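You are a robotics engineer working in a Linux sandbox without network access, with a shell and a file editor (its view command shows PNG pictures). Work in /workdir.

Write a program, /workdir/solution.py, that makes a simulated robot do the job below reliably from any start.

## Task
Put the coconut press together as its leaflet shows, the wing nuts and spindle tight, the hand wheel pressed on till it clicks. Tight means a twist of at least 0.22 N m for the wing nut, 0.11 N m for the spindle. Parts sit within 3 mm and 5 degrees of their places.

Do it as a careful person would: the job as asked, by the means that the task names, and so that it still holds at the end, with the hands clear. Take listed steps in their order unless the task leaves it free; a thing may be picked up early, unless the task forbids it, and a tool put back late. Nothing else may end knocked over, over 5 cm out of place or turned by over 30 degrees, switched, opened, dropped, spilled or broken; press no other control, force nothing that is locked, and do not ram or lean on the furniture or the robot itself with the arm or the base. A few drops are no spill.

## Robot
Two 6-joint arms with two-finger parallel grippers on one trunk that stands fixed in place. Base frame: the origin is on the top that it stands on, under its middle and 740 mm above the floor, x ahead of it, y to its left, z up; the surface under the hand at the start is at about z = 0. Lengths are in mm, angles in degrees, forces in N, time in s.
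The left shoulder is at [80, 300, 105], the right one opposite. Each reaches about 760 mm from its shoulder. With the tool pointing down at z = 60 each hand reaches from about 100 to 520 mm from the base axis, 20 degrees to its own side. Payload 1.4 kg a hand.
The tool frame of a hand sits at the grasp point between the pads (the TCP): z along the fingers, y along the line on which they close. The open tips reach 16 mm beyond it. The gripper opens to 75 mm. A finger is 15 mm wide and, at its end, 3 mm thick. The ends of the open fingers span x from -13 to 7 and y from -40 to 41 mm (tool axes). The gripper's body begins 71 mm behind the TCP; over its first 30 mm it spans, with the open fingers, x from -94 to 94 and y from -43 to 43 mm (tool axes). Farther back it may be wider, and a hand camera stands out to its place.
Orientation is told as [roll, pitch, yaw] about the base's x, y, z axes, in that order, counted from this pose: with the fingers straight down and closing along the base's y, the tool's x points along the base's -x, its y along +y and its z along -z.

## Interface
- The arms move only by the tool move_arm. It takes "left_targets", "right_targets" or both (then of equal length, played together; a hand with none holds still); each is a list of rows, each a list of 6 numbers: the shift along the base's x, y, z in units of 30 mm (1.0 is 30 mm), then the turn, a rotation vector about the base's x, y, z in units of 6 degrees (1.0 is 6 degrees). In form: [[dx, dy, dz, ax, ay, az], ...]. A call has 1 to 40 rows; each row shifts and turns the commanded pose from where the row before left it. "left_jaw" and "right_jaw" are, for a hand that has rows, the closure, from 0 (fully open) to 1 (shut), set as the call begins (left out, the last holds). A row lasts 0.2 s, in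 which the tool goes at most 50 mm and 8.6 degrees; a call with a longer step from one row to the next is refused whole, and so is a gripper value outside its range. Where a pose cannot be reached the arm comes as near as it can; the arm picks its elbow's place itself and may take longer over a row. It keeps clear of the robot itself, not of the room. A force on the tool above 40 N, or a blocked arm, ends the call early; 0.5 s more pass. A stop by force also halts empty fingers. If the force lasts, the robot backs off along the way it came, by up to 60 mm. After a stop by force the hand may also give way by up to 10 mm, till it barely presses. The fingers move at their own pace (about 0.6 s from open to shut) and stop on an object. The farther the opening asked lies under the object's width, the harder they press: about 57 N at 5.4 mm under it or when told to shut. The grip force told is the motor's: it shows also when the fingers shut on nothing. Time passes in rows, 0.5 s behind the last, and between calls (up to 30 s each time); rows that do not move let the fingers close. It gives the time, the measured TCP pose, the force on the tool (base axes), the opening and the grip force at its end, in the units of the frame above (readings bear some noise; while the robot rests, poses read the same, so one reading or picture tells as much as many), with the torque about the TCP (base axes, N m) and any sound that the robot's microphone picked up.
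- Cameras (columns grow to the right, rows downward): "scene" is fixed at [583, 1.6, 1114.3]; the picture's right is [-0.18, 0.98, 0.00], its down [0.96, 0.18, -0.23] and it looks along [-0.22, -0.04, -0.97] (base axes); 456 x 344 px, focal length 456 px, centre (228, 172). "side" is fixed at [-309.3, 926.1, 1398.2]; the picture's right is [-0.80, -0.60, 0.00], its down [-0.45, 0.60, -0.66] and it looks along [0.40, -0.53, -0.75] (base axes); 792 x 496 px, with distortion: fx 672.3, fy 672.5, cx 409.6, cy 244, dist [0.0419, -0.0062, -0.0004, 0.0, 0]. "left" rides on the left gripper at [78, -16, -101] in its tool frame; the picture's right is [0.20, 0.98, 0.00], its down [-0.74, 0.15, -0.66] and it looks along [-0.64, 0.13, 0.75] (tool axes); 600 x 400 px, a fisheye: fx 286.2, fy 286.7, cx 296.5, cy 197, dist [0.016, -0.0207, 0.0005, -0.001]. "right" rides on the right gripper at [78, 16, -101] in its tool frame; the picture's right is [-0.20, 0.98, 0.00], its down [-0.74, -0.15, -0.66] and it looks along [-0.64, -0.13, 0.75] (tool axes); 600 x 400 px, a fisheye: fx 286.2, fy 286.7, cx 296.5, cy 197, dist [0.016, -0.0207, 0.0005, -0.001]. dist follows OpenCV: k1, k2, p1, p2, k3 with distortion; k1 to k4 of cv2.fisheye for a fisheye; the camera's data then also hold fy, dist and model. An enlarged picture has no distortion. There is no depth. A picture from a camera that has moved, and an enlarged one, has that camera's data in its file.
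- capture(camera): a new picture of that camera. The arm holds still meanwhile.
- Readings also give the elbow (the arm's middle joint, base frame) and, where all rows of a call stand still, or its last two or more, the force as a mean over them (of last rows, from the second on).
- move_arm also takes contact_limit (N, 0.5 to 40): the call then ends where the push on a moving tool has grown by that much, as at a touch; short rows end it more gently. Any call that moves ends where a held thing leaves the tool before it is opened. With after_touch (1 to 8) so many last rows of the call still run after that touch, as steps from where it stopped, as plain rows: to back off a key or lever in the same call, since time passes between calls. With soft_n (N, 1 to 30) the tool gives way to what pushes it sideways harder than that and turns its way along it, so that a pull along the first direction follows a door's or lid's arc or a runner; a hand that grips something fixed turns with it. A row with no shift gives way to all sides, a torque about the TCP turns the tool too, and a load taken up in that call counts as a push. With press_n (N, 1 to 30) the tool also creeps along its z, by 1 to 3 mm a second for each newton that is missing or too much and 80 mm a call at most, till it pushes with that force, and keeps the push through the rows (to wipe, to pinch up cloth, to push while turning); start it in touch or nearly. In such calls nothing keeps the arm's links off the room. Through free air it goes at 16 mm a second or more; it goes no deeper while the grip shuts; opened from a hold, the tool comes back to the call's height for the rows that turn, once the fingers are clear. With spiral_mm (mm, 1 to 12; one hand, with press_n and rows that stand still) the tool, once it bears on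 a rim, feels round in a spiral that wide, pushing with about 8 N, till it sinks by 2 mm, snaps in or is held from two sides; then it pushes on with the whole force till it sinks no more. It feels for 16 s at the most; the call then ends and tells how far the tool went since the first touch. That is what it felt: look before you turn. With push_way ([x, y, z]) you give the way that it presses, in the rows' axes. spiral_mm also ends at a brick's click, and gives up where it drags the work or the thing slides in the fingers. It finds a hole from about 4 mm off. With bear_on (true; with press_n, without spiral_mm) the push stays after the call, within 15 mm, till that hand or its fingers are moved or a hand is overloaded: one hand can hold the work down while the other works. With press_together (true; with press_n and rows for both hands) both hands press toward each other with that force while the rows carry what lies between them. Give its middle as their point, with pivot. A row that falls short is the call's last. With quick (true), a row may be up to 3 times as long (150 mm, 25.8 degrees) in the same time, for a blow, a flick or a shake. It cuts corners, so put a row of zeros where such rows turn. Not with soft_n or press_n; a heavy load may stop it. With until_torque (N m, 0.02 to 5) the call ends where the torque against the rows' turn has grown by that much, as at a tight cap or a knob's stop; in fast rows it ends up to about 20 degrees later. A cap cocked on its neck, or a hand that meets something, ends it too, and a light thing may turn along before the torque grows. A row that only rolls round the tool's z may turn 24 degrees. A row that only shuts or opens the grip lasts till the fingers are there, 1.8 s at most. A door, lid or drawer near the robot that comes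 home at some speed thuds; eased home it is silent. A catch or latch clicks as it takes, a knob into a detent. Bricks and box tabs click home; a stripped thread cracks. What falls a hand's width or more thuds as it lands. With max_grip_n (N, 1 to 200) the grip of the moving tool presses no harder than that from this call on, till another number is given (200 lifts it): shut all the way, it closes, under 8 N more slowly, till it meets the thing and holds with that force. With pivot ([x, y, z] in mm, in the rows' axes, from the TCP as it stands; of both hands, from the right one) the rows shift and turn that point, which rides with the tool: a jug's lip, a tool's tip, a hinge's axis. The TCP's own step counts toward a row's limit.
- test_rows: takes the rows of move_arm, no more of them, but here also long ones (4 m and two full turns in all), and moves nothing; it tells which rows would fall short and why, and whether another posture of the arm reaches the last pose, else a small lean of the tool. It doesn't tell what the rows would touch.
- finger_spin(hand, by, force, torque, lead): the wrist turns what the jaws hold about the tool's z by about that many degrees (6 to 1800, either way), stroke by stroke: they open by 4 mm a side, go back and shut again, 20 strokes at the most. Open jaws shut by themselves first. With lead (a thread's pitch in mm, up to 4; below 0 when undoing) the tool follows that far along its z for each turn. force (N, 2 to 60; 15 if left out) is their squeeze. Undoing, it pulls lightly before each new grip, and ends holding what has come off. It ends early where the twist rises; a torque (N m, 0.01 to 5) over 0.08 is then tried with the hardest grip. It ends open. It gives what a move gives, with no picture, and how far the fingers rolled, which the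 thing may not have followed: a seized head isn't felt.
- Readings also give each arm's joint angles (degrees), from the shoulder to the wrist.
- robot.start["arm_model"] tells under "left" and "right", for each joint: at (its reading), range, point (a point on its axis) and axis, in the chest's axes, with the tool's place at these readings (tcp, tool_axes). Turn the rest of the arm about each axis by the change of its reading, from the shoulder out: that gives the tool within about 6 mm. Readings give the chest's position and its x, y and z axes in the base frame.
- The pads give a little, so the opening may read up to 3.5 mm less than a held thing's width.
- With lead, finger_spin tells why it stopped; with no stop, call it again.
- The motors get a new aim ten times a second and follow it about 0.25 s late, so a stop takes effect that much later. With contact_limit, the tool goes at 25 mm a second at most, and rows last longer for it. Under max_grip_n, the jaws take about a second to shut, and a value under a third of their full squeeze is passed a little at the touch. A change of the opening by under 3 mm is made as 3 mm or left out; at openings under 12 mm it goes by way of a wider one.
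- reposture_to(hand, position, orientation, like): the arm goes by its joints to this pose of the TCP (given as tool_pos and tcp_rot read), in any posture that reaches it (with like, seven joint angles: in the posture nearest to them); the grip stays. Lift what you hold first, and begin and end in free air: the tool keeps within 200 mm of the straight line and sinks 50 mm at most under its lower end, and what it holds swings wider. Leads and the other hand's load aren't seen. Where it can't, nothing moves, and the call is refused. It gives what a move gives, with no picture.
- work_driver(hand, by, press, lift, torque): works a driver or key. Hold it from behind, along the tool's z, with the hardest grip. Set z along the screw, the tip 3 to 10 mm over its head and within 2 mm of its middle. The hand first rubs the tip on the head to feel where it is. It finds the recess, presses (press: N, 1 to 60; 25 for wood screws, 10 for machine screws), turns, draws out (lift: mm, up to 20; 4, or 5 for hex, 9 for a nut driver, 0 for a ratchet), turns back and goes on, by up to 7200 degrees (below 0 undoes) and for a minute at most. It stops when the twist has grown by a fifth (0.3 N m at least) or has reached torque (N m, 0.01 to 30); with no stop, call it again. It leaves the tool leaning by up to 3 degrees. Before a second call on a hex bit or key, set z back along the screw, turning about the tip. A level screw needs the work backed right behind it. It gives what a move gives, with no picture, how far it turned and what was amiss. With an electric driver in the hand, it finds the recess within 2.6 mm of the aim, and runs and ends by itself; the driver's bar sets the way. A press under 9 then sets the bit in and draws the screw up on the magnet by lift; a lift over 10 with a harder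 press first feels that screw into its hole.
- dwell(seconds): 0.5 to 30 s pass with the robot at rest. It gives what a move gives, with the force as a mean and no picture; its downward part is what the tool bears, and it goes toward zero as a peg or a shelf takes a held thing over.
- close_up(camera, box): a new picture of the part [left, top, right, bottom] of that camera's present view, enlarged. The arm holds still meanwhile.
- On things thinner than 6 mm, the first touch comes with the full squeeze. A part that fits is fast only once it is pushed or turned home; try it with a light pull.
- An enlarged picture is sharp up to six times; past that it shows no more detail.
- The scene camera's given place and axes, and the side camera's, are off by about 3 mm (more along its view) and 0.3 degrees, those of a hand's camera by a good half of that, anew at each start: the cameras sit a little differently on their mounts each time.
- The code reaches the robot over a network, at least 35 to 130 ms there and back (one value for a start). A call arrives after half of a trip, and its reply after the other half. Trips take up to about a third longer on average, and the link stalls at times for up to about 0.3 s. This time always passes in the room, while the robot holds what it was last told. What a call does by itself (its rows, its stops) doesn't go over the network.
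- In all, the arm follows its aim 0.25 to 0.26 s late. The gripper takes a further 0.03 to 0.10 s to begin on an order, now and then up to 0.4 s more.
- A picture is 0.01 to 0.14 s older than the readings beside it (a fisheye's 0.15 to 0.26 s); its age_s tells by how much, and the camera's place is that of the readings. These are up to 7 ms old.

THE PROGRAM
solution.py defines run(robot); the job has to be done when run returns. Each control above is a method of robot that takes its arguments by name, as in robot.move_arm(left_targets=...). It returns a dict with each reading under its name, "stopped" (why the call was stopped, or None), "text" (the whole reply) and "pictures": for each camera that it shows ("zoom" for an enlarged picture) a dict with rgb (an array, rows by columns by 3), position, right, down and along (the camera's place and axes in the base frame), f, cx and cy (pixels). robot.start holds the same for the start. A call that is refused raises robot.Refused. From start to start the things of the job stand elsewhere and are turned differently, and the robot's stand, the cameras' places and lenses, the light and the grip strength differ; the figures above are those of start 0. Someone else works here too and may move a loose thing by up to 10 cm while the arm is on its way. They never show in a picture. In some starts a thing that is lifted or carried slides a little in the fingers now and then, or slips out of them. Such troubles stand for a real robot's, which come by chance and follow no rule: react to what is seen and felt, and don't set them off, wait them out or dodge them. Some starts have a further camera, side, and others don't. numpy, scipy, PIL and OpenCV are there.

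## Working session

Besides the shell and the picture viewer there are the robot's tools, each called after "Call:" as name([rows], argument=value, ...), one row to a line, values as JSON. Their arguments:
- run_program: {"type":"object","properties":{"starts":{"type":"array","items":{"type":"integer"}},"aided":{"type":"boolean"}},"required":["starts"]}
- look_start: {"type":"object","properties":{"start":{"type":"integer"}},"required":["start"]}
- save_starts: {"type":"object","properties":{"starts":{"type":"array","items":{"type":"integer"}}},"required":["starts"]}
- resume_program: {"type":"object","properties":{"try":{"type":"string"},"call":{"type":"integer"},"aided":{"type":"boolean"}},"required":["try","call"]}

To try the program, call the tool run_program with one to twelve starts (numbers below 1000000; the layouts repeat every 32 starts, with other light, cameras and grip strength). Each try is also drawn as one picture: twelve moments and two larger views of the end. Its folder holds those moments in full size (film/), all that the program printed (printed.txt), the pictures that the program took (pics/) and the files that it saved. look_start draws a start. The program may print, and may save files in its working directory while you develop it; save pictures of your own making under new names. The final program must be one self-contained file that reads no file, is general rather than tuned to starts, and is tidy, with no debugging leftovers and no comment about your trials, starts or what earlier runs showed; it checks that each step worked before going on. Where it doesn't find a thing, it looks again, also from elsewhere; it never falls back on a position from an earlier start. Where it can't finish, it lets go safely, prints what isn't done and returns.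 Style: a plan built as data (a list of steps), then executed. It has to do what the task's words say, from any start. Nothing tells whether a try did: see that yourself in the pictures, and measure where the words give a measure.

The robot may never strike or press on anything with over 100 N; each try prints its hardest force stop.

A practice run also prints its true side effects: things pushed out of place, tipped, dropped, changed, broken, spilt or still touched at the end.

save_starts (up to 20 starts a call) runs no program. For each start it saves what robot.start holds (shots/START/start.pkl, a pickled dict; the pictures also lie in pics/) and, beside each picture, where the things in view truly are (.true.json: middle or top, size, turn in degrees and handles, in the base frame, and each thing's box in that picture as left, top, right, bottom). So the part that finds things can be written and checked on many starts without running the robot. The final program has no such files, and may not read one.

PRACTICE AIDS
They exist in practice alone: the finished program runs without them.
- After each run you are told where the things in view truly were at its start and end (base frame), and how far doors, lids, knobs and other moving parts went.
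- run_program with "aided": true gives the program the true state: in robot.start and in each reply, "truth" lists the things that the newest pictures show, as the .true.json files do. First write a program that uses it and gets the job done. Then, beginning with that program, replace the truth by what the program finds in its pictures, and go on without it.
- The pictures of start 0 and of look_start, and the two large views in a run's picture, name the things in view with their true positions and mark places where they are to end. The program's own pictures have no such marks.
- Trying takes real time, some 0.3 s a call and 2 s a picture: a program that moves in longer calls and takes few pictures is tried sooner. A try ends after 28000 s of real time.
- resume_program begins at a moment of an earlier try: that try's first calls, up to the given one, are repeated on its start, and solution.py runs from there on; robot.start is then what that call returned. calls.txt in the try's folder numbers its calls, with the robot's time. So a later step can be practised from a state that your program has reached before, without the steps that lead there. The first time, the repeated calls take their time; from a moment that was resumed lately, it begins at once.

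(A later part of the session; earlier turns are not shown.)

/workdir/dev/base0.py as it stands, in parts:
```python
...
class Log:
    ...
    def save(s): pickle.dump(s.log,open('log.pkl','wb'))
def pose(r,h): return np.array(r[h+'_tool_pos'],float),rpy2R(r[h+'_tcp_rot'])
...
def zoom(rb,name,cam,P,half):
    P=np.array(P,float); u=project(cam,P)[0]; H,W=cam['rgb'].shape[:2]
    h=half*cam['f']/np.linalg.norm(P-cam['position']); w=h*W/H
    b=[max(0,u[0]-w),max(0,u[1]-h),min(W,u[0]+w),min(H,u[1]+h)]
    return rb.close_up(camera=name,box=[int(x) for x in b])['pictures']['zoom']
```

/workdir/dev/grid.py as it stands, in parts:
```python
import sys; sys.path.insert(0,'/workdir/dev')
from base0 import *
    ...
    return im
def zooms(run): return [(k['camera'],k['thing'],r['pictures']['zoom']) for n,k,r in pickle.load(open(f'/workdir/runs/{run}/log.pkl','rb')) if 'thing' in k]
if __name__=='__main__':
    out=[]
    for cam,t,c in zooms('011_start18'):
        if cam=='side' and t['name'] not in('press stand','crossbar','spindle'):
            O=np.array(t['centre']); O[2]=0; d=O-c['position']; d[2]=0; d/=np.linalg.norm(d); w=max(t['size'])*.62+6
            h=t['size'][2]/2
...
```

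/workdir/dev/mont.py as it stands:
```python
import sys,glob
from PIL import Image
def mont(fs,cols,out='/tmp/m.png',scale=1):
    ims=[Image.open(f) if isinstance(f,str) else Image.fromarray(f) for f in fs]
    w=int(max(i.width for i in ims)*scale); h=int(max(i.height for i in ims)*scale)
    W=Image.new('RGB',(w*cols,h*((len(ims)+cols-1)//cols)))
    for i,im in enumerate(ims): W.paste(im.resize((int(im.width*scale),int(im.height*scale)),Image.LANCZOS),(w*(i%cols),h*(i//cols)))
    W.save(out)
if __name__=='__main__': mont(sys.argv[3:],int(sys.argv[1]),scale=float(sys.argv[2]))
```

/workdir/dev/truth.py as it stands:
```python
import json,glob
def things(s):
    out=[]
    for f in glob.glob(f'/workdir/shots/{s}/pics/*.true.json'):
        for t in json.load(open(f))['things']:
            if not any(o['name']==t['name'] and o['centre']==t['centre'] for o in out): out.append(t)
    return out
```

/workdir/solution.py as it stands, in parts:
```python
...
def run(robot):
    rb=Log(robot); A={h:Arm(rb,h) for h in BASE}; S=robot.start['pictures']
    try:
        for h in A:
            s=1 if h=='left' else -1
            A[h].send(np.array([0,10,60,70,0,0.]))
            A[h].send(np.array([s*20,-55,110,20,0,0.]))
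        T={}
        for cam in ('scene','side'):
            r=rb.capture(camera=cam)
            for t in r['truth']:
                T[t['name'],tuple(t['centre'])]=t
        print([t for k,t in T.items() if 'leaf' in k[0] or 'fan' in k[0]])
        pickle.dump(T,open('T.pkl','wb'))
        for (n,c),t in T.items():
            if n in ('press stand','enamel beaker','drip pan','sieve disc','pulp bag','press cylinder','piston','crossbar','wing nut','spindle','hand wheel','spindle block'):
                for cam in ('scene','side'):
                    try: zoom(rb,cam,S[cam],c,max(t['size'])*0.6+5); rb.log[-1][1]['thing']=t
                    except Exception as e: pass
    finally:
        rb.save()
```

View /tmp/m.png

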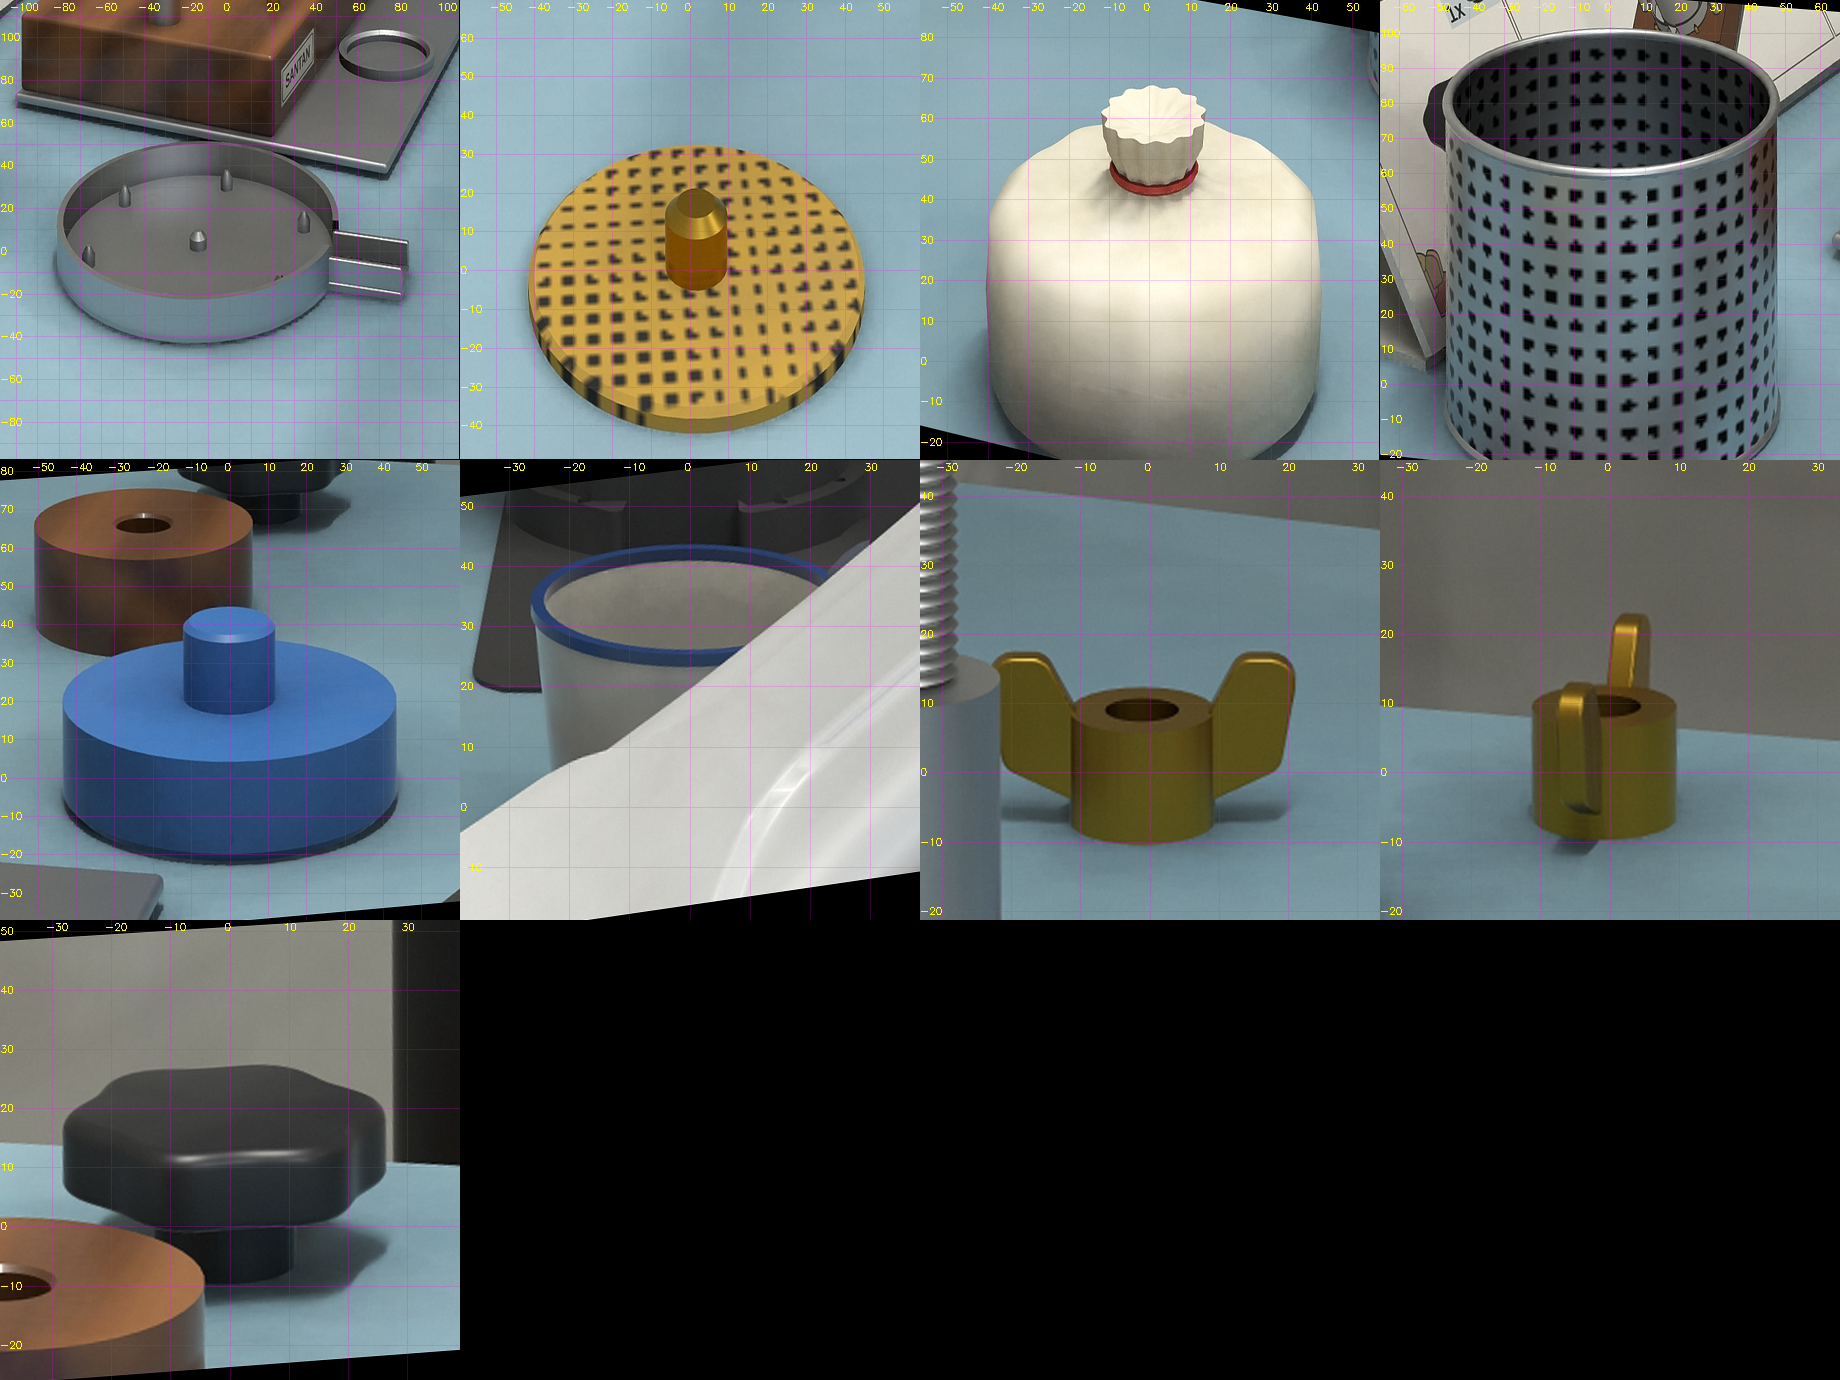

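```bash
mkdir -p /workdir/src && cd /workdir && cat > src/10_geometry.py <<'EOF'
# ---------------------------------------------------------------- geometry (mm, degrees)

X, Y, Z = np.eye(3)


def unit(v):
    return v / (np.linalg.norm(v, axis=-1, keepdims=True) + 1e-12)


def rot(vector):
    """Rotation matrix of a rotation vector in degrees."""
    return cv2.Rodrigues(np.radians(np.asarray(vector, float)))[0]


def rotvec(R):
    return np.degrees(Rotation.from_matrix(R[:3, :3]).as_rotvec())


def frame(p=(0, 0, 0), R=None):
    T = np.eye(4)
    T[:3, 3] = p
    if R is not None:
        T[:3, :3] = R
    return T


def flat(x, y, yaw=0.0, z=0.0):
    """An upright frame."""
    return frame((x, y, z), rot(Z * yaw))


def inv(T):
    return frame(-T[:3, :3].T @ T[:3, 3], T[:3, :3].T)


def apply(T, points):
    return np.asarray(points) @ T[:3, :3].T + T[:3, 3]


def nudge(T, d):
    """T shifted by d[:3] and turned about its own origin by d[3:], both in the outer axes."""
    return frame(T[:3, 3] + d[:3], rot(d[3:]) @ T[:3, :3])


def shifted(T, d):
    return frame(T[:3, 3] + d, T[:3, :3])


def between(A, B):
    """The nudge that takes A to B."""
    return np.r_[B[:3, 3] - A[:3, 3], rotvec(B[:3, :3] @ A[:3, :3].T)]


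def yaw_of(T):
    return np.degrees(np.arctan2(T[1, 0], T[0, 0]))


def lean_of(T):
    return np.degrees(np.arccos(np.clip(T[2, 2], -1, 1)))


def wrap(angle, period=360.0):
    return (angle + period / 2) % period - period / 2


def circle(radius, z=0.0, count=24, centre=(0, 0)):
    a = np.arange(count) * 2 * np.pi / count
    return np.c_[centre[0] + radius * np.cos(a), centre[1] + radius * np.sin(a), np.full(count, z)]


def box(x, y, z):
    return np.array([(a, b, c) for a in x for b in y for c in z], float)


class Shape:
    """A rigid thing: turned profiles, convex blocks, and the sharp edges that show in pictures.

    A profile is (x, y, [(r, z, sharp), ...]), listed outward, upward and then inward;
    lines are open chains of points.
    """
    STEP = 1.0

    def __init__(self, lathes=(), blocks=(), lines=()):
        self.lathes, self.blocks, self.lines = lathes, [np.array(b, float) for b in blocks], lines
        self.planes = [np.unique(ConvexHull(b).equations.round(5), axis=0) for b in self.blocks]
        self.cones = np.array([(x, y, *a[:2], *b[:2]) for x, y, profile in lathes
                               for a, b in zip(profile, profile[1:])], float).reshape(-1, 6)
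        chains = [np.array(line, float) for line in lines]
        for x, y, profile in lathes:
            for r, z, sharp in profile:
                if sharp:
                    ring = circle(r, z, max(12, int(2 * np.pi * r / self.STEP)), (x, y))
                    chains.append(np.vstack([ring, ring[:1]]))
        pieces = [(*self._along(a, b), k) for k, chain in enumerate(chains) for a, b in zip(chain, chain[1:])]
        self.points = np.vstack([p for p, _, _ in pieces] or [np.zeros((0, 3))])
        self.ways = np.vstack([w for _, w, _ in pieces] or [np.zeros((0, 3))])
        self.edge = np.concatenate([np.full(len(p), k) for p, _, k in pieces] or [np.zeros(0, int)])
        self.chains = len(chains)
        corners = np.vstack(self.blocks + [circle(r, z, 12, (x, y)) for x, y, profile in lathes
                                           for r, z, _ in profile])
        self.corners = corners[ConvexHull(corners).vertices]
        self.centre = (corners.min(0) + corners.max(0)) / 2
        self.radius = np.linalg.norm(corners - self.centre, axis=1).max()

    def _along(self, a, b):
        count = max(1, round(np.linalg.norm(b - a) / self.STEP))
        t = (np.arange(count)[:, None] + 0.5) / count
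        return a + t * (b - a), np.tile(unit(b - a), (count, 1))

    def outline(self, eye):
        """Points, directions and edge numbers of the edges and silhouettes for this eye point."""
        points, ways, edge = [self.points], [self.ways], [self.edge]
        for k, (x, y, r0, z0, r1, z1) in enumerate(self.cones):
            if z1 - z0 < 1.5:
                continue
            c = (r0 + (r1 - r0) / (z1 - z0) * (eye[2] - z0)) / (np.hypot(eye[0] - x, eye[1] - y) + 1e-9)
            if abs(c) < 0.98:
                for side in (0, 1):
                    a = np.arctan2(eye[1] - y, eye[0] - x) + (2 * side - 1) * np.arccos(c)
                    p, w = self._along(np.array([x + r0 * np.cos(a), y + r0 * np.sin(a), z0]),
                                       np.array([x + r1 * np.cos(a), y + r1 * np.sin(a), z1]))
                    points.append(p)
                    ways.append(w)
                    edge.append(np.full(len(p), self.chains + 2 * k + side))
        return np.vstack(points), np.vstack(ways), np.concatenate(edge)

    def hides(self, points, eye, start=1.2):
        """Which points does this solid hide from the eye?"""
        way = eye - points
        length = np.linalg.norm(way, axis=1)
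        way = way / length[:, None]
        hidden = np.zeros(len(points), bool)
        near = np.linalg.norm(np.cross(self.centre - points, way), axis=1) < self.radius + 1
        if not near.any():
            return hidden
        p, w, length = points[near], way[near], length[near, None]
        hit = np.zeros(len(p), bool)
        with np.errstate(all="ignore"):
            for planes in self.planes:
                height, rate = p @ planes[:, :3].T + planes[:, 3] + 0.15, w @ planes[:, :3].T
                t = -height / rate
                enter = np.where(rate < 0, t, start).max(1).clip(start)
                hit |= enter < np.where(rate >= 0, t, length).min(1)
            if len(self.cones):
                x, y, r0, z0, r1, z1 = self.cones.T
                z1 = np.where(z1 == z0, z0 + 0.02, z1)
                slope = (r1 - r0) / (z1 - z0)
                px, py = p[:, :1] - x, p[:, 1:2] - y
                r, dr = r0 - 0.15 * np.sign(z1 - z0) + slope * (p[:, 2:] - z0), slope * w[:, 2:]
                a = w[:, :1] ** 2 + w[:, 1:2] ** 2 - dr ** 2
                b = px * w[:, :1] + py * w[:, 1:2] - r * dr
                root = np.sqrt(b * b - a * (px ** 2 + py ** 2 - r ** 2))
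                for t in ((-b - root) / a, (-b + root) / a):
                    share = (p[:, 2:] + t * w[:, 2:] - z0) / (z1 - z0)
                    hit |= ((t > start) & (t < length) & (share >= 0) & (share <= 1)).any(1)
        hidden[near] = hit
        return hidden
EOF
cat > src/00_head.py <<'EOF'
import itertools

import cv2
import numpy as np
from scipy import ndimage
from scipy.spatial import ConvexHull
from scipy.spatial.transform import Rotation

EOF
cat > src/30_view.py <<'EOF'
# ---------------------------------------------------------------- pictures

class View:
    """One picture with its lens; pose is the camera's frame (right, down, along) as told."""

    def __init__(self, picture, camera):
        self.camera, self.rgb = camera, picture["rgb"]
        self.f = np.array([picture["f"], picture.get("fy", picture["f"])])
        self.centre = np.array([picture["cx"], picture["cy"]]) - 0.5
        self.dist, self.fisheye = picture.get("dist"), picture.get("model") == "fisheye"
        u, _, v = np.linalg.svd(np.c_[picture["right"], picture["down"], picture["along"]])
        self.pose = frame(picture["position"], u @ v)
        self.size = np.array(self.rgb.shape[1::-1])
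        rgb = self.rgb.astype(np.float32)
        level = np.log(rgb * (110 / max(np.percentile(rgb, 75), 20)) + 22)
        grey = level.mean(2)
        self.tone = np.dstack([grey, 1.2 * (level[..., 0] - level[..., 2]), 1.6 * (level[..., 1] - grey)])
        self.tone = cv2.GaussianBlur(self.tone, (0, 0), 0.7)
        self._strength = {}

    def project(self, points):
        """Pixels of points that are given in the camera's frame."""
        xy, z, k = points[..., :2], points[..., 2:], self.dist
        if self.fisheye:
            r = np.linalg.norm(xy, axis=-1, keepdims=True) + 1e-9
            t = np.arctan2(r, z).clip(0, 1.45)
            uv = xy / r * t * (1 + t * t * (k[0] + t * t * (k[1] + t * t * (k[2] + t * t * k[3]))))
        else:
            uv = xy / np.maximum(z, 1e-3)
            if k is not None:
                r2 = (uv ** 2).sum(-1, keepdims=True).clip(0, 2)
                uv = (uv * (1 + r2 * (k[0] + r2 * (k[1] + r2 * k[4])) + 2 * (uv @ [k[3], k[2]])[..., None])
                      + r2 * np.array([k[3], k[2]]))
        return uv * self.f + self.centre

    def shows(self, points, margin=3):
        uv = self.project(points)
        inside = ((uv > margin) & (uv < self.size - 1 - margin)).all(-1) & (points[..., 2] > 10)
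        if self.fisheye:
            inside &= unit(points)[..., 2] > 0.5
        return inside

    def slopes(self, points):
        """How the pixels move with the points (n x 2 x 3)."""
        uv = self.project(points)
        return np.stack([(self.project(points + 0.01 * e) - uv) / 0.01 for e in (X, Y, Z)], -1)

    def sample(self, image, uv):
        shape = uv.shape[:-1]
        uv = uv.reshape(-1, 2).astype(np.float32)
        uv = np.vstack([uv, np.zeros((-len(uv) % 512, 2), np.float32)]).reshape(-1, 512, 2)
        out = cv2.remap(image, uv, None, cv2.INTER_LINEAR, borderMode=cv2.BORDER_REPLICATE)
        return out.reshape(-1, *image.shape[2:])[:np.prod(shape)].reshape(*shape, *image.shape[2:])

    def find_edges(self, uv, normals, reach):
        """For each pixel, how far along its normal the likeliest edge lies, and how clear that is."""
        s = np.arange(-np.ceil(1.6 * reach + 2), np.ceil(1.6 * reach + 2) + 0.1, 0.5)
        along = normals[:, ::-1] * [1, -1]
        line = uv[:, None] + s[:, None] * normals[:, None]
        tone = sum(self.sample(self.tone, line + t * along[:, None]) for t in (-1.4, 0, 1.4)) / 3
        step = np.linalg.norm(tone[:, 2:] - tone[:, :-2], axis=2)
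        s, mid = s[2:-2], step[:, 1:-1]
        peak = (mid >= step[:, :-2]) & (mid > step[:, 2:])
        merit = np.where(peak, mid / (mid + 0.12) * np.exp(-0.5 * (s / reach) ** 2), 0)
        k, rows = merit.argmax(1), np.arange(len(uv))
        a, b, c = step[rows, k], step[rows, k + 1], step[rows, k + 2]
        offset = s[k] + 0.25 * ((a - c) / np.minimum(a - 2 * b + c, -1e-6)).clip(-1, 1)
        return offset, np.where(peak[rows, k], ((b - 0.015) / 0.04).clip(0, 1), 0)

    def strength(self, blur):
        """Edge strength for eight directions of the normal, spread over about blur pixels."""
        if 0 not in self._strength:
            gx, gy = (cv2.Sobel(self.tone, cv2.CV_32F, *d) / 8 for d in ((1, 0), (0, 1)))
            xx, xy, yy = (cv2.GaussianBlur((a * b).sum(2), (0, 0), 0.8) for a, b in ((gx, gx), (gx, gy), (gy, gy)))
            size = np.sqrt(xx + yy + 1e-12)
            clear = ((size - 0.015) / (size + 0.05)).clip(0)
            self._strength[0] = [clear * (((xx - yy) * np.float32(np.cos(a)) + 2 * xy * np.float32(np.sin(a)))
                                          / size ** 2).clip(0) ** 2 for a in np.arange(8) * np.pi / 4]
        if blur not in self._strength:
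            kernel = cv2.getStructuringElement(cv2.MORPH_ELLIPSE, (2 * (blur // 2) + 1,) * 2)
            maps = [cv2.GaussianBlur(cv2.dilate(m, kernel), (0, 0), 0.5 * blur) for m in self._strength[0]]
            self._strength[blur] = np.array([m - 0.8 * cv2.blur(m, (8 * blur + 9,) * 2) for m in maps])
        return self._strength[blur]

    def score(self, uv, normals, blur):
        """Edge strength under pixels (... x n x 2) with the given normals (n x 2 or like uv)."""
        way = np.round(np.arctan2(normals[..., 1], normals[..., 0]) * 8 / np.pi).astype(int) % 8
        at = np.round(uv).astype(int)
        inside = ((at >= 0) & (at < self.size)).all(-1)
        return self.strength(blur)[way, at[..., 1] * inside, at[..., 0] * inside] * inside

    def edges_of(self, shape, pose, others=(), spacing=4.0):
        """The visible edge points of a shape at pose (camera frame): local points, normals, edge numbers."""
        eye = inv(pose)[:3, 3]
        points, ways, edge = shape.outline(eye)
        seen = apply(pose, points)
        step = self.project(seen + 0.1 * ways @ pose[:3, :3].T) - self.project(seen)
        run = np.cumsum(np.linalg.norm(step, axis=1).clip(0, 1) * 10 * shape.STEP / spacing)
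        keep = np.flatnonzero((np.diff(np.floor(run), prepend=0) > 0) & self.shows(seen))
        keep = keep[~shape.hides(points[keep], eye)]
        for other, where in others:
            back = inv(where)
            keep = keep[~other.hides(apply(back, seen[keep]), back[:3, 3])]
        return points[keep], unit(step[keep])[:, ::-1] * [1, -1], edge[keep]
EOF
cat > dev/shapes0.py <<'EOF'
def loop(p): return list(p)+[p[0]]
def rect(x,y,z): return loop([(x[0],y[0],z),(x[1],y[0],z),(x[1],y[1],z),(x[0],y[1],z)])
def stand(w=110,d=75,top=53,px=115,py0=-137,py1=80,pt=4,post=90,pr=8,sh=157,sr=5,st=182,peg=50,pegr=3.5,pegz=62,pegt=67,ry=-103,ro=27,ri=23.5,rz=9,ch=1.0):
    L=[(s*post,0,[(pr,top,1),(pr,sh,1),(sr,sh,0),(sr,st-1,0),(sr-1,st,1),(0,st,0)]) for s in(-1,1)]
    L+=[(a*peg,b*peg,[(pegr,top,1),(pegr,pegz,0),(1,pegt,0),(0,pegt,0)]) for a in(-1,1) for b in(-1,1)]
    L+=[(0,ry,[(ro,pt,1),(ro,rz,1),(ri,rz,1),(ri,pt,1)])]
    return Shape(L,[box((-w,w),(-d,d),(pt,top)),box((-px,px),(py0,py1),(0,pt))],
      [rect((-w,w),(-d,d),top),rect((-w,w),(-d,d),pt),rect((-px,px),(py0,py1),pt-ch)]+[[(a*w,b*d,pt),(a*w,b*d,top)] for a in(-1,1) for b in(-1,1)])
def pan(ro=66,ri=63,h=20,fl=3,pr=4,pz=8,pt=11,sd=51.5,sr=3,sz=9,st=14,sw=10.5,sl=98,sh=11,si=8):
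    L=[(0,0,[(0,0,0),(ro,0,1),(ro,h,1),(ri,h,1),(ri,fl,1),(pr,fl,1),(pr,pz,0),(2,pt,0),(0,pt,0)])]
    L+=[(x,y,[(sr,fl,1),(sr,sz,0),(1,st,0)]) for x,y,_ in circle(sd,0,6)]
    return Shape(L,[box((-sw,sw),(-sl,-ro+1),(0,sh))],[[(s*sw,-ro,z),(s*sw,-sl,z)] for s in(-1,1) for z in(0,sh)]+[[(-sw,-sl,sh),(-sw,-sl,0),(sw,-sl,0),(sw,-sl,sh)]])
def sieve(r=43,h=5,kr=8,kz=18,tr=5,t=21): return Shape([(0,0,[(0,0,0),(r,0,1),(r,h,1),(kr,h,1),(kr,kz,1),(tr,t,1),(0,t,0)])])
def bag(r0=34,r1=39.5,z1=5,r2=41,z2=22,r3=39.5,z3=40,r4=32,z4=47,nz=51,nr=11,nh=53,tr=12.5,t=65): return Shape([(0,0,[(0,0,0),(r0,0,1),(r1,z1,0),(r2,z2,0),(r3,z3,1),(r4,z4,0),(nr,nz,1),(nr,nh,0),(tr,t,1),(0,t,0)])])
def cyl(ro=48,rw=47.3,ri=45,h=88,zb=1.5,zt=86.5,zi=87): return Shape([(0,0,[(ri,0,0),(ro,zb,1),(rw,3,0),(rw,85,0),(ro,zt,1),(ri,zi,1),(ri,0,1)])])
def piston(r0=43.5,r=43,h=26,kr=12,kz=43,tr=10,t=46,z0=1): return Shape([(0,0,[(0,0,0),(r0,z0,1),(r,3,0),(r,h,1),(kr,h,1),(kr,kz,0),(tr,t,1),(0,t,0)])])
def beaker(r0=22,r1=25.3,z1=36.5,ro=26,ri=23.5,h=39,zi=36.5): return Shape([(0,0,[(0,0,0),(r0,0,1),(r1,z1,0),(ro,z1,1),(ro,h,1),(ri,h,1),(ri,zi,1),(20,2,0),(0,2,0)])])
def block(r=32,h=28,hr=8.5): return Shape([(0,0,[(0,0,0),(r,0,1),(r,h,1),(hr,h,1),(7.5,h-1,0),(7.5,2,0)])])
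def nut(r=10.3,h=15,hr=5.2,t=2.4,x1=20,z1=7,x2=22,z2=22,x3=15,z3=24,z0=3):
    W=[[(s*x,y,z) for x,z in((r,z0),(x1,z1),(x2,z2),(x2-1.5,z3),(x3,z3),(r,h))] for s in(-1,1) for y in(-t,t)]
    return Shape([(0,0,[(hr,0,0),(r,0,1),(r,h,1),(hr,h,1),(hr,0,0)])],[W[0]+W[1],W[2]+W[3]],W)
def bar(l=106,w=16,h=12,hx=90,hr=6,br=14,bt=22,bi=8.5):
    return Shape([(0,0,[(br,h,1),(br,bt,1),(bi,bt,1),(bi,h,0)])]+[(s*hx,0,[(hr,h,1),(hr,h-.5,0)]) for s in(-1,1)],[box((-l,l),(-w,w),(0,h))],[rect((-l,l),(-w,w),z) for z in(0,h)]+[[(a*l,b*w,0),(a*l,b*w,h)] for a in(-1,1) for b in(-1,1)])
def wheel(r=24.7,a=2.2,z0=14,z1=24,hr=11):
    t=np.arange(49)*np.pi/24; rr=r+a*np.cos(6*t); S=[np.c_[rr*np.cos(t),rr*np.sin(t),0*t+z] for z in(z0,z1)]
    return Shape([(0,0,[(0,0,0),(hr,0,1),(hr,z0,0),(r-a,z0,0),(r-a,z0+1,0),(r-a,z0+1,0)][:4])],[np.vstack([circle(r-a-.5,z,12) for z in(z0,z1)])],S)
def spindle(r=7,t0=5,z0=54,hr=14,z1=67,pr=4.5,t=75): return Shape([(0,0,[(0,0,0),(t0,0,1),(r,2,0),(r,z0,0),(hr,z0,1),(hr,z1,1),(pr,z1,0),(pr,t,1),(0,t,0)])])
MAKE={'press stand':stand,'drip pan':pan,'sieve disc':sieve,'pulp bag':bag,'press cylinder':cyl,'piston':piston,'enamel beaker':beaker,'spindle block':block,'wing nut':nut,'crossbar':bar,'hand wheel':wheel,'spindle':spindle}
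def truepose(t):
    T=flat(*t['centre'][:2],t['yaw'])
    if t['name']=='press stand': return T@frame((0,28.5,0))
    if t['name']=='drip pan': return T@frame((0,16,0))
    if t['name']=='spindle': return frame(t['centre'],rot(Z*t['yaw'])@rot(Y*t['tilt']))@frame((0,0,-37.5))
    return T
EOF
cat > dev/measure.py <<'EOF'
import sys,pickle,inspect; sys.path.insert(0,'/workdir/dev')
for f in ('src/00_head.py','src/10_geometry.py','src/30_view.py','dev/shapes0.py'): exec(open('/workdir/'+f).read())
from mont import mont
import truth
np.set_printoptions(precision=2,suppress=True,linewidth=200)
def zooms(run): return [(k['camera'],k['thing'],r['pictures']['zoom']) for n,k,r in pickle.load(open(f'/workdir/runs/{run}/log.pkl','rb')) if 'thing' in k]
def draw(v,shape,T,crop=True,size=400):
    p,n,e=v.edges_of(shape,T,spacing=3); uv=v.project(apply(T,p)); im=v.rgb.copy(); lo=np.maximum(uv.min(0)-10,0).astype(int); hi=(uv.max(0)+10).astype(int)
    im=im[lo[1]:hi[1],lo[0]:hi[0]]; s=size/max(im.shape[:2]); im=cv2.resize(im,None,fx=s,fy=s,interpolation=cv2.INTER_CUBIC)
    for u in ((uv-lo+.5)*s-.5).round().astype(int): 
        if 0<=u[1]<im.shape[0] and 0<=u[0]<im.shape[1]: im[u[1],u[0]]=(255,0,255) 
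    return im
def align(v,shape,T,rng=40,yaws=(0,)):
    best=None
    for y in yaws:
        Ty=T@flat(0,0,y); p,n,e=v.edges_of(shape,Ty); P=apply(Ty,p); uv=v.project(P)
        g=np.mgrid[-rng:rng+1:2,-rng:rng+1:2].reshape(2,-1).T; s=v.score(uv+g[:,None],n,3).mean(1)
        if best is None or s.max()>best[0]: best=(s.max(),Ty,np.linalg.pinv(v.slopes(P.mean(0)))@g[s.argmax()])
    return shifted(best[1],best[2]),best[0]
def resid(v,shape,T,reach):
    p,n,e=v.edges_of(shape,T); P=apply(T,p); o,w=v.find_edges(v.project(P),n,reach); G=np.einsum('ni,nij->nj',n,v.slopes(P))
    return p,e,o,w/(1+(o/reach*1.5)**2)**2,G,np.c_[G,np.radians(np.cross(P-T[:3,3],G))]
def measure(name,data,fixed=(),iters=(5,4,3,3,2,2,2),yaws=(0,)):
    mk=MAKE[name]; names=[k for k in inspect.signature(mk).parameters]; x0=np.array([inspect.signature(mk).parameters[k].default for k in names],float); x=x0.copy()
    V=[]
    for cam,t,c in data:
        v=View(c,cam); T=inv(v.pose)@truepose(t)
        try: T,s=align(v,mk(),T,110 if cam in('left','right') else 50,yaws)
        except Exception as ex: continue
        if s>0.1: V.append([v,T,T.copy(),s])
    m=len(x)
    for it,reach in enumerate(iters):
        sh=mk(*x); shs=[mk(*(x+0.05*np.eye(m)[i])) for i in range(m)]
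        H=np.zeros((m+6*len(V),)*2); b=np.zeros(len(H)); pw=np.array([1e4 if k in fixed or it<1 else 1 for k in names])*1.; H[:m,:m]=np.diag(pw); b[:m]=pw*(x0-x)
        for j,(v,T,T0,s) in enumerate(V):
            p,e,o,w,G,J=resid(v,sh,T,reach); eye=inv(T)[:3,3]; D=np.zeros((len(p),m))
            from scipy.spatial import cKDTree
            for i in range(m):
                P2,W2,E2=shs[i].outline(eye); k=cKDTree(np.c_[P2,E2*100]).query(np.c_[p,e*100])[1]; d=P2[k]-p
                if i==0: P1,W1,E1=sh.outline(eye); k1=cKDTree(np.c_[P1,E1*100]).query(np.c_[p,e*100])[1]
                d-=(d*unit(W1[k1]+W2[k])).sum(1,keepdims=True)*unit(W1[k1]+W2[k]); d[np.linalg.norm(d,axis=1)>.2]=0; D[:,i]=((d@T[:3,:3].T)*G).sum(1)/.05
            idx=np.r_[:m,m+6*j:m+6*j+6]; A=np.c_[D,J]; H[np.ix_(idx,idx)]+=A.T@(A*w[:,None])*.3; b[idx]+=A.T@(w*o)*.3
            hand=v.camera in('left','right'); up=T0[:3,2] if name!='spindle' else v.pose[2,:3]; sr=(3 if hand else .3) if name!='spindle' else 5
            Pr=np.zeros((6,6)); Pr[:3,:3]=np.eye(3)/(8 if hand else 4)**2; Pr[3:,3:]=np.eye(3)/sr**2-np.outer(up,up)*(1/sr**2-1/25)
            H[np.ix_(idx[m:],idx[m:])]+=Pr; b[idx[m:]]+=Pr@between(T,T0)
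        d=np.linalg.solve(H,b); x+=d[:m]
        for j in range(len(V)): V[j][1]=nudge(V[j][1],d[m+6*j:m+6*j+6])
    sd=np.sqrt(np.diag(np.linalg.inv(H)))[:m]
    print(name,len(V),', '.join('%s=%.1f'%(k,a)+('?' if s>.4 else '') for k,a,s in zip(names,x,sd)))
    return [draw(v,mk(*x),T) for v,T,_,_ in V]
def alldata():
    D=zooms('011_start18')+zooms('010_start11')+zooms('010_start22')
    L=[r['pictures']['zoom'] for n,k,r in pickle.load(open('/workdir/runs/007_start0/log.pkl','rb')) if n=='close_up']; T0=truth.things(0)
    for c,n in zip(L,['drip pan','sieve disc','press cylinder','pulp bag','spindle','hand wheel','spindle block','enamel beaker','wing nut','piston','crossbar']):
        D.append(('left',min([t for t in T0 if t['name']==n],key=lambda t:t['centre'][0]),c))
    L=[r['pictures']['zoom'] for n,k,r in pickle.load(open('/workdir/runs/009_start0/log.pkl','rb')) if n=='close_up']
    return D+[('scene',[t for t in T0 if t['name']=='press stand'][0],c) for c in L]
if __name__=='__main__':
    D=alldata(); out=[]
    for n in sys.argv[2:]:
        ims=measure(n,[d for d in D if d[1]['name']==n],fixed=('st',) if 'stand' in n else (),yaws=range(0,60,5) if 'wheel' in n else (0,)); k=int(sys.argv[1]); out+=[ims[i] for i in np.linspace(0,len(ims)-1,k).astype(int)]
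    mont(out,4)
EOF
time python3 dev/measure.py 4 'press stand' 'drip pan' 'crossbar'
```

```text
press stand 8 w=111.3, d=75.2, top=52.2, px=114.0, py0=-137.0, py1=79.3, pt=6.2, post=89.9, pr=8.9, sh=156.0, sr=4.9, st=182.0, peg=50.1, pegr=2.8, pegz=62.1?, pegt=67.1?, ry=-104.5, ro=26.1, ri=24.2, rz=9.4, ch=2.8
drip pan 7 ro=66.0, ri=63.1, h=18.5, fl=2.5, pr=4.0, pz=7.6?, pt=10.6?, sd=52.2, sr=2.9, sz=7.6?, st=12.2?, sw=10.4, sl=97.6, sh=11.6, si=8.0?
crossbar 7 l=105.9, w=15.9, h=11.2, hx=90.0, hr=5.5, br=14.3, bt=21.3, bi=8.2
real	0m14.977s
user	0m14.115s
sys	0m0.929s
```

View /tmp/m.png

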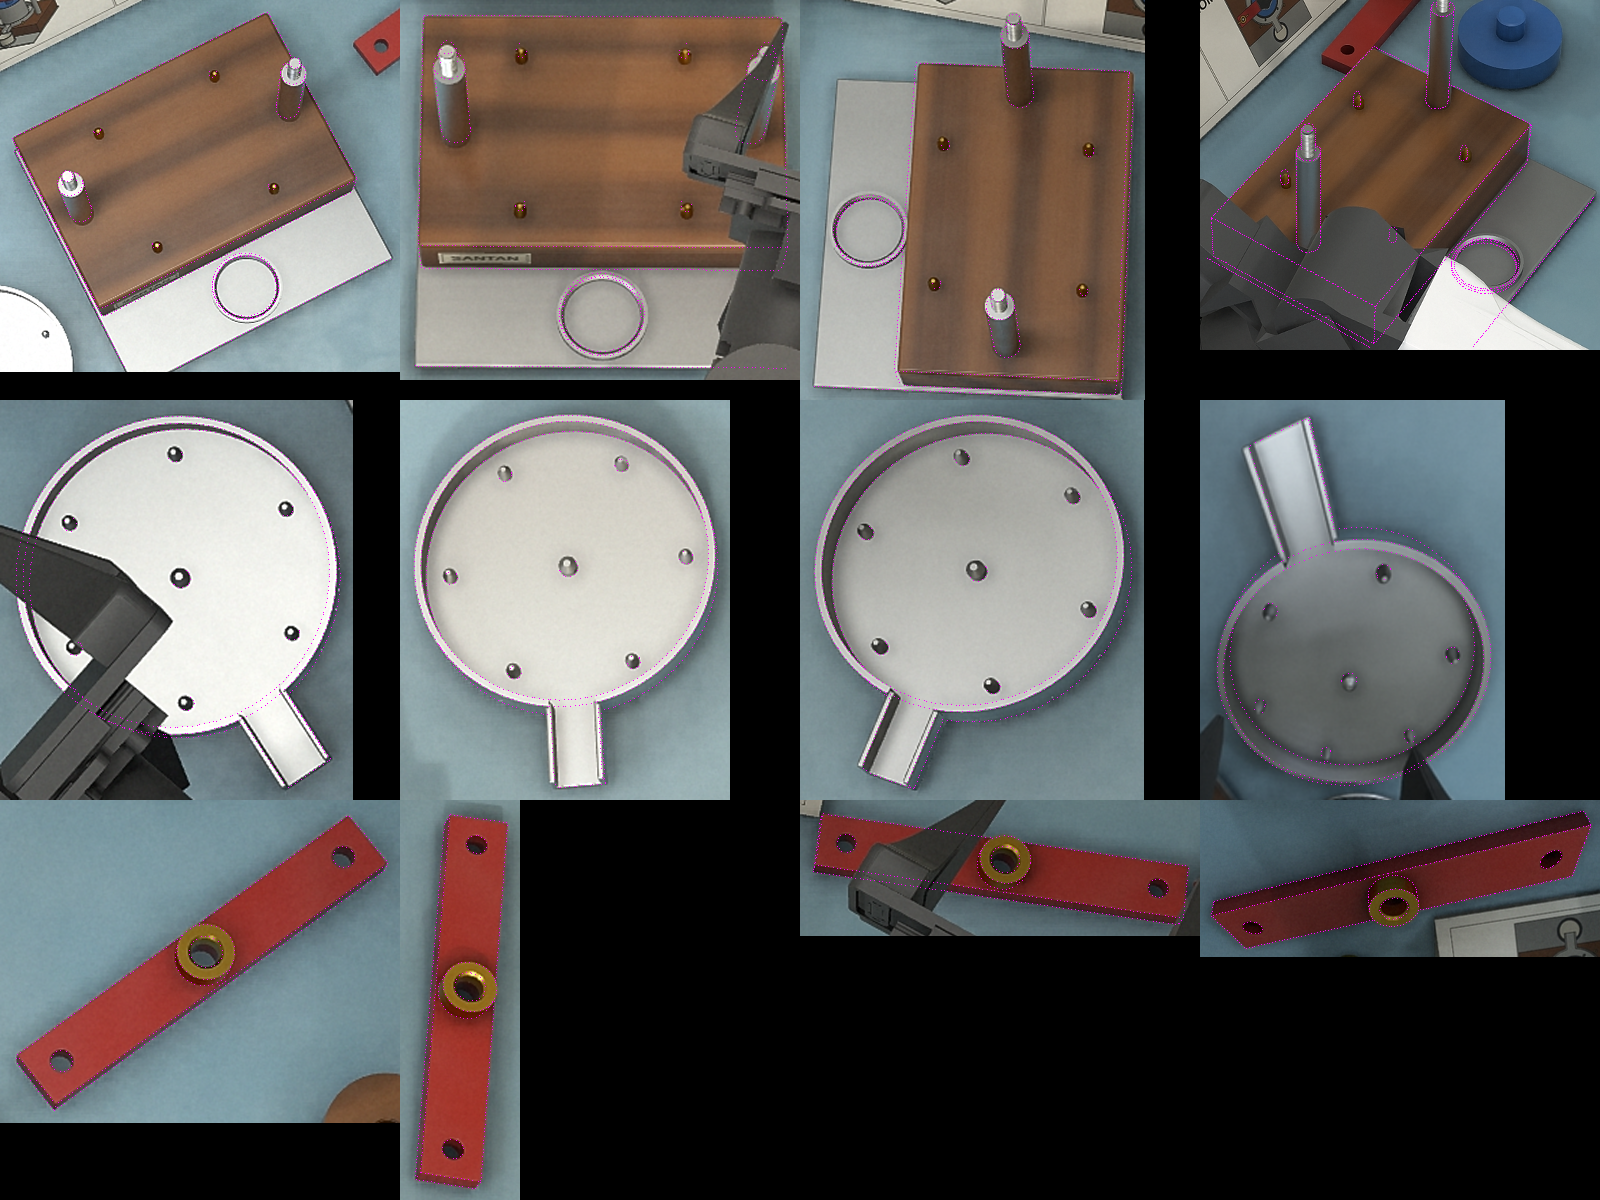

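```bash
cd /workdir && time python3 dev/measure.py 2 'sieve disc' 'pulp bag' 'press cylinder' piston 'enamel beaker' 'spindle block' 'wing nut' 'hand wheel' spindle; python3 -c "
from PIL import Image
i=Image.open('/tmp/m.png'); W=Image.new('RGB',(2000,1600))
for k in range(18): W.paste(i.crop((k%4*400,k//4*400,k%4*400+400,k//4*400+400)),(k%5*400,k//5*400))
W.resize((1600,1280)).save('/tmp/m.png')"
```

```text
sieve disc 7 r=43.1, h=3.3, kr=7.9, kz=17.8, tr=5.0, t=20.8
pulp bag 7 r0=35.6, r1=40.3, z1=5.1?, r2=41.3, z2=22.7?, r3=40.3, z3=40.0, r4=32.5?, z4=47.4?, nz=51.5, nr=10.7, nh=52.5?, tr=12.6, t=65.3
press cylinder 7 ro=48.0, rw=47.0, ri=45.0, h=88.0?, zb=1.4, zt=86.3, zi=87.1
piston 6 r0=42.9, r=43.5, h=26.2?, kr=11.9, kz=43.0?, tr=10.5, t=46.2?, z0=0.1?
enamel beaker 7 r0=22.6, r1=25.9, z1=35.4, ro=26.4, ri=24.3, h=37.3, zi=35.4
spindle block 1 r=32.0?, h=28.1?, hr=8.1
wing nut 12 r=10.4, h=15.9, hr=5.3, t=1.9, x1=19.9, z1=8.2, x2=22.1, z2=20.9, x3=14.1, z3=23.7, z0=3.8
hand wheel 5 r=25.0, a=1.8, z0=14.1, z1=24.0, hr=11.4
spindle 0 r=7.0?, t0=5.0?, z0=54.0?, hr=14.0?, z1=67.0?, pr=4.5?, t=75.0?Traceback (most recent call last):
  File "/workdir/dev/measure.py", line 61, in <module>
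    ims=measure(n,[d for d in D if d[1]['name']==n],fixed=('st',) if 'stand' in n else (),yaws=range(0,60,5) if 'wheel' in n else (0,)); k=int(sys.argv[1]); out+=[ims[i] for i in np.linspace(0,len(ims)-1,k).astype(int)]
                                                                                                                                                                   ~~~^^^
IndexError: list index out of range

real	0m15.613s
user	0m14.565s
sys	0m1.230s
```

View /tmp/m.png

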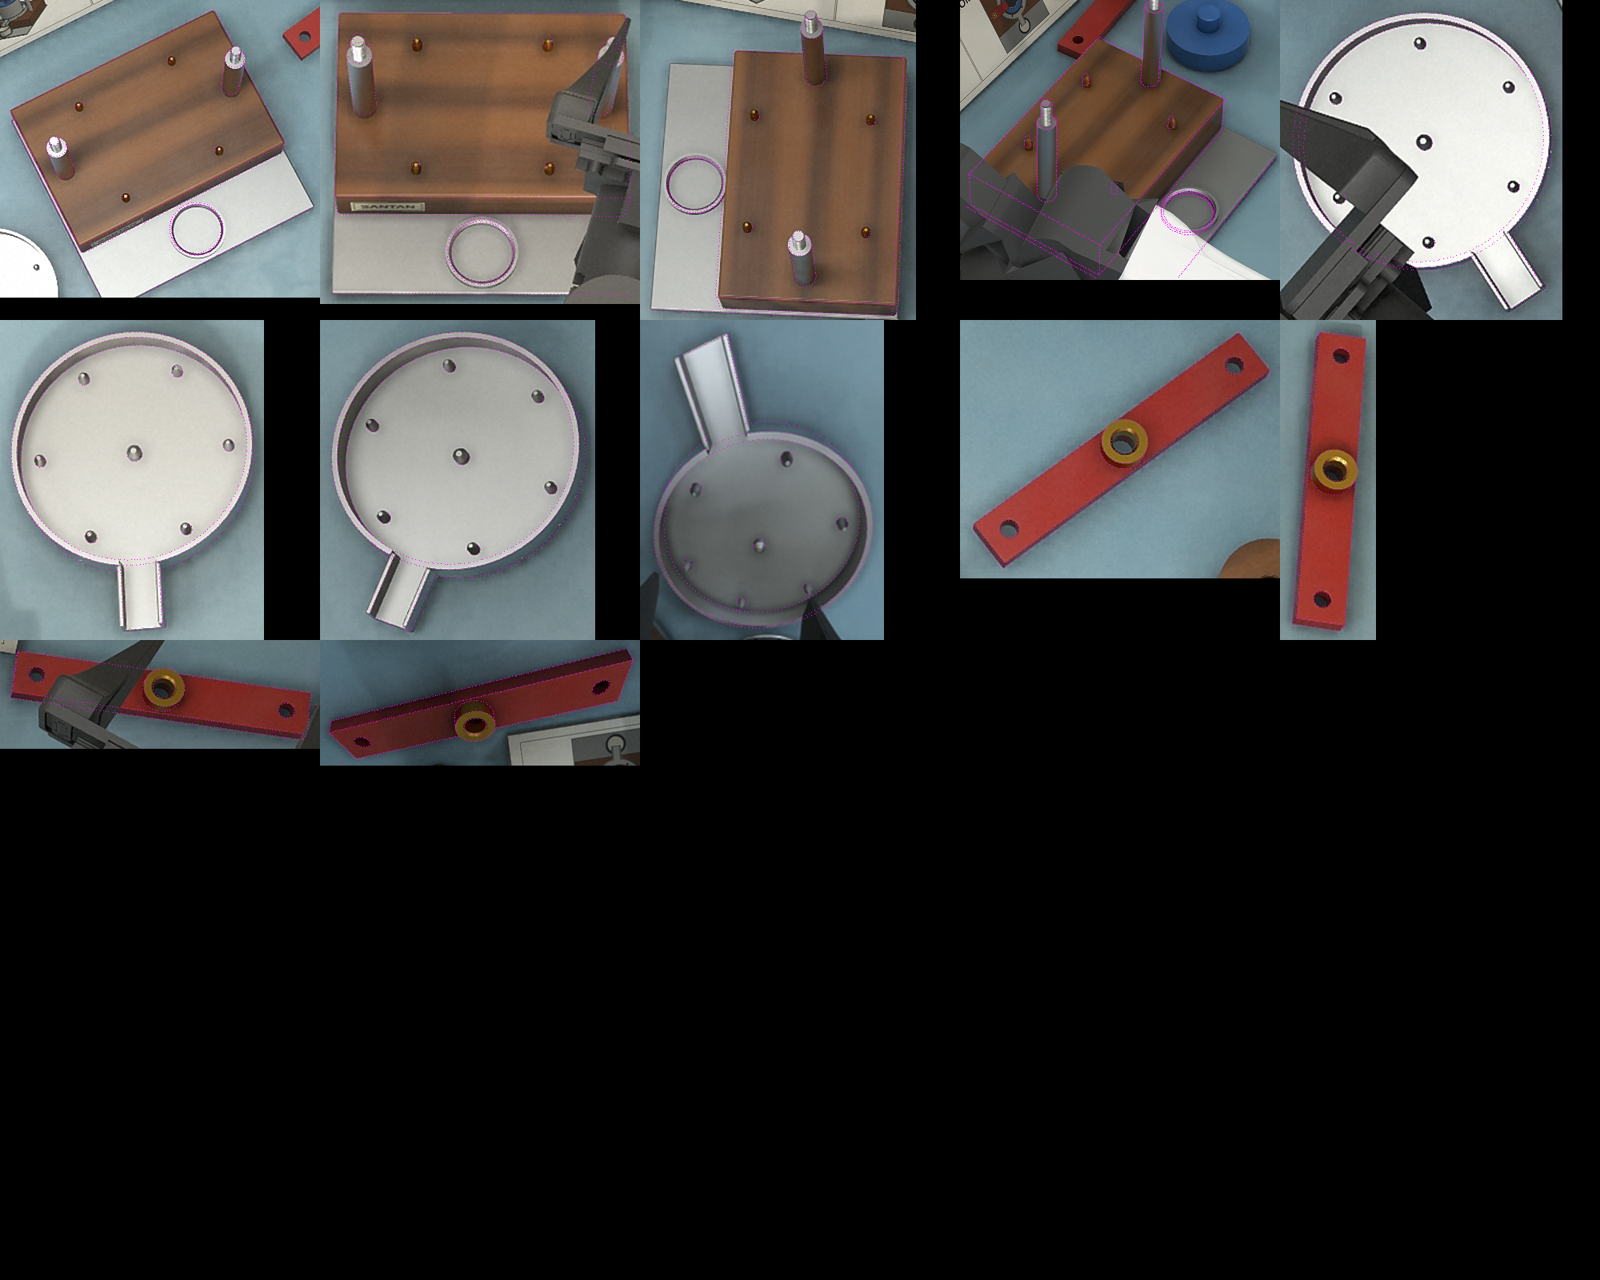

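```bash
cd /workdir && rm /tmp/m.png; cat > /tmp/a.py <<'EOF'
import sys; sys.path.insert(0,'/workdir/dev')
from grid import *
out=[]
for run in ('011_start18','010_start11','010_start22'):
  for cam,t,c in zooms(run):
    if t['name']=='spindle' and (cam=='scene' or run[-2:]=='22'):
        print(t['yaw'],cam,c['position']); out.append(rect(c,np.array(t['centre']),np.array([1.,0,0]),np.array([0,1.,0]),(-45,45),(-45,45),450))
mont(out,4)
EOF
python3 /tmp/a.py
```

```text
-170.0 scene [  38.1  222.7 1461.1]
157.0 scene [-141.3 -228.8 1463.5]
-123.0 scene [ -68.1 -234.5 1222.9]
-123.0 side [-432.5  614.2  711.6]
```

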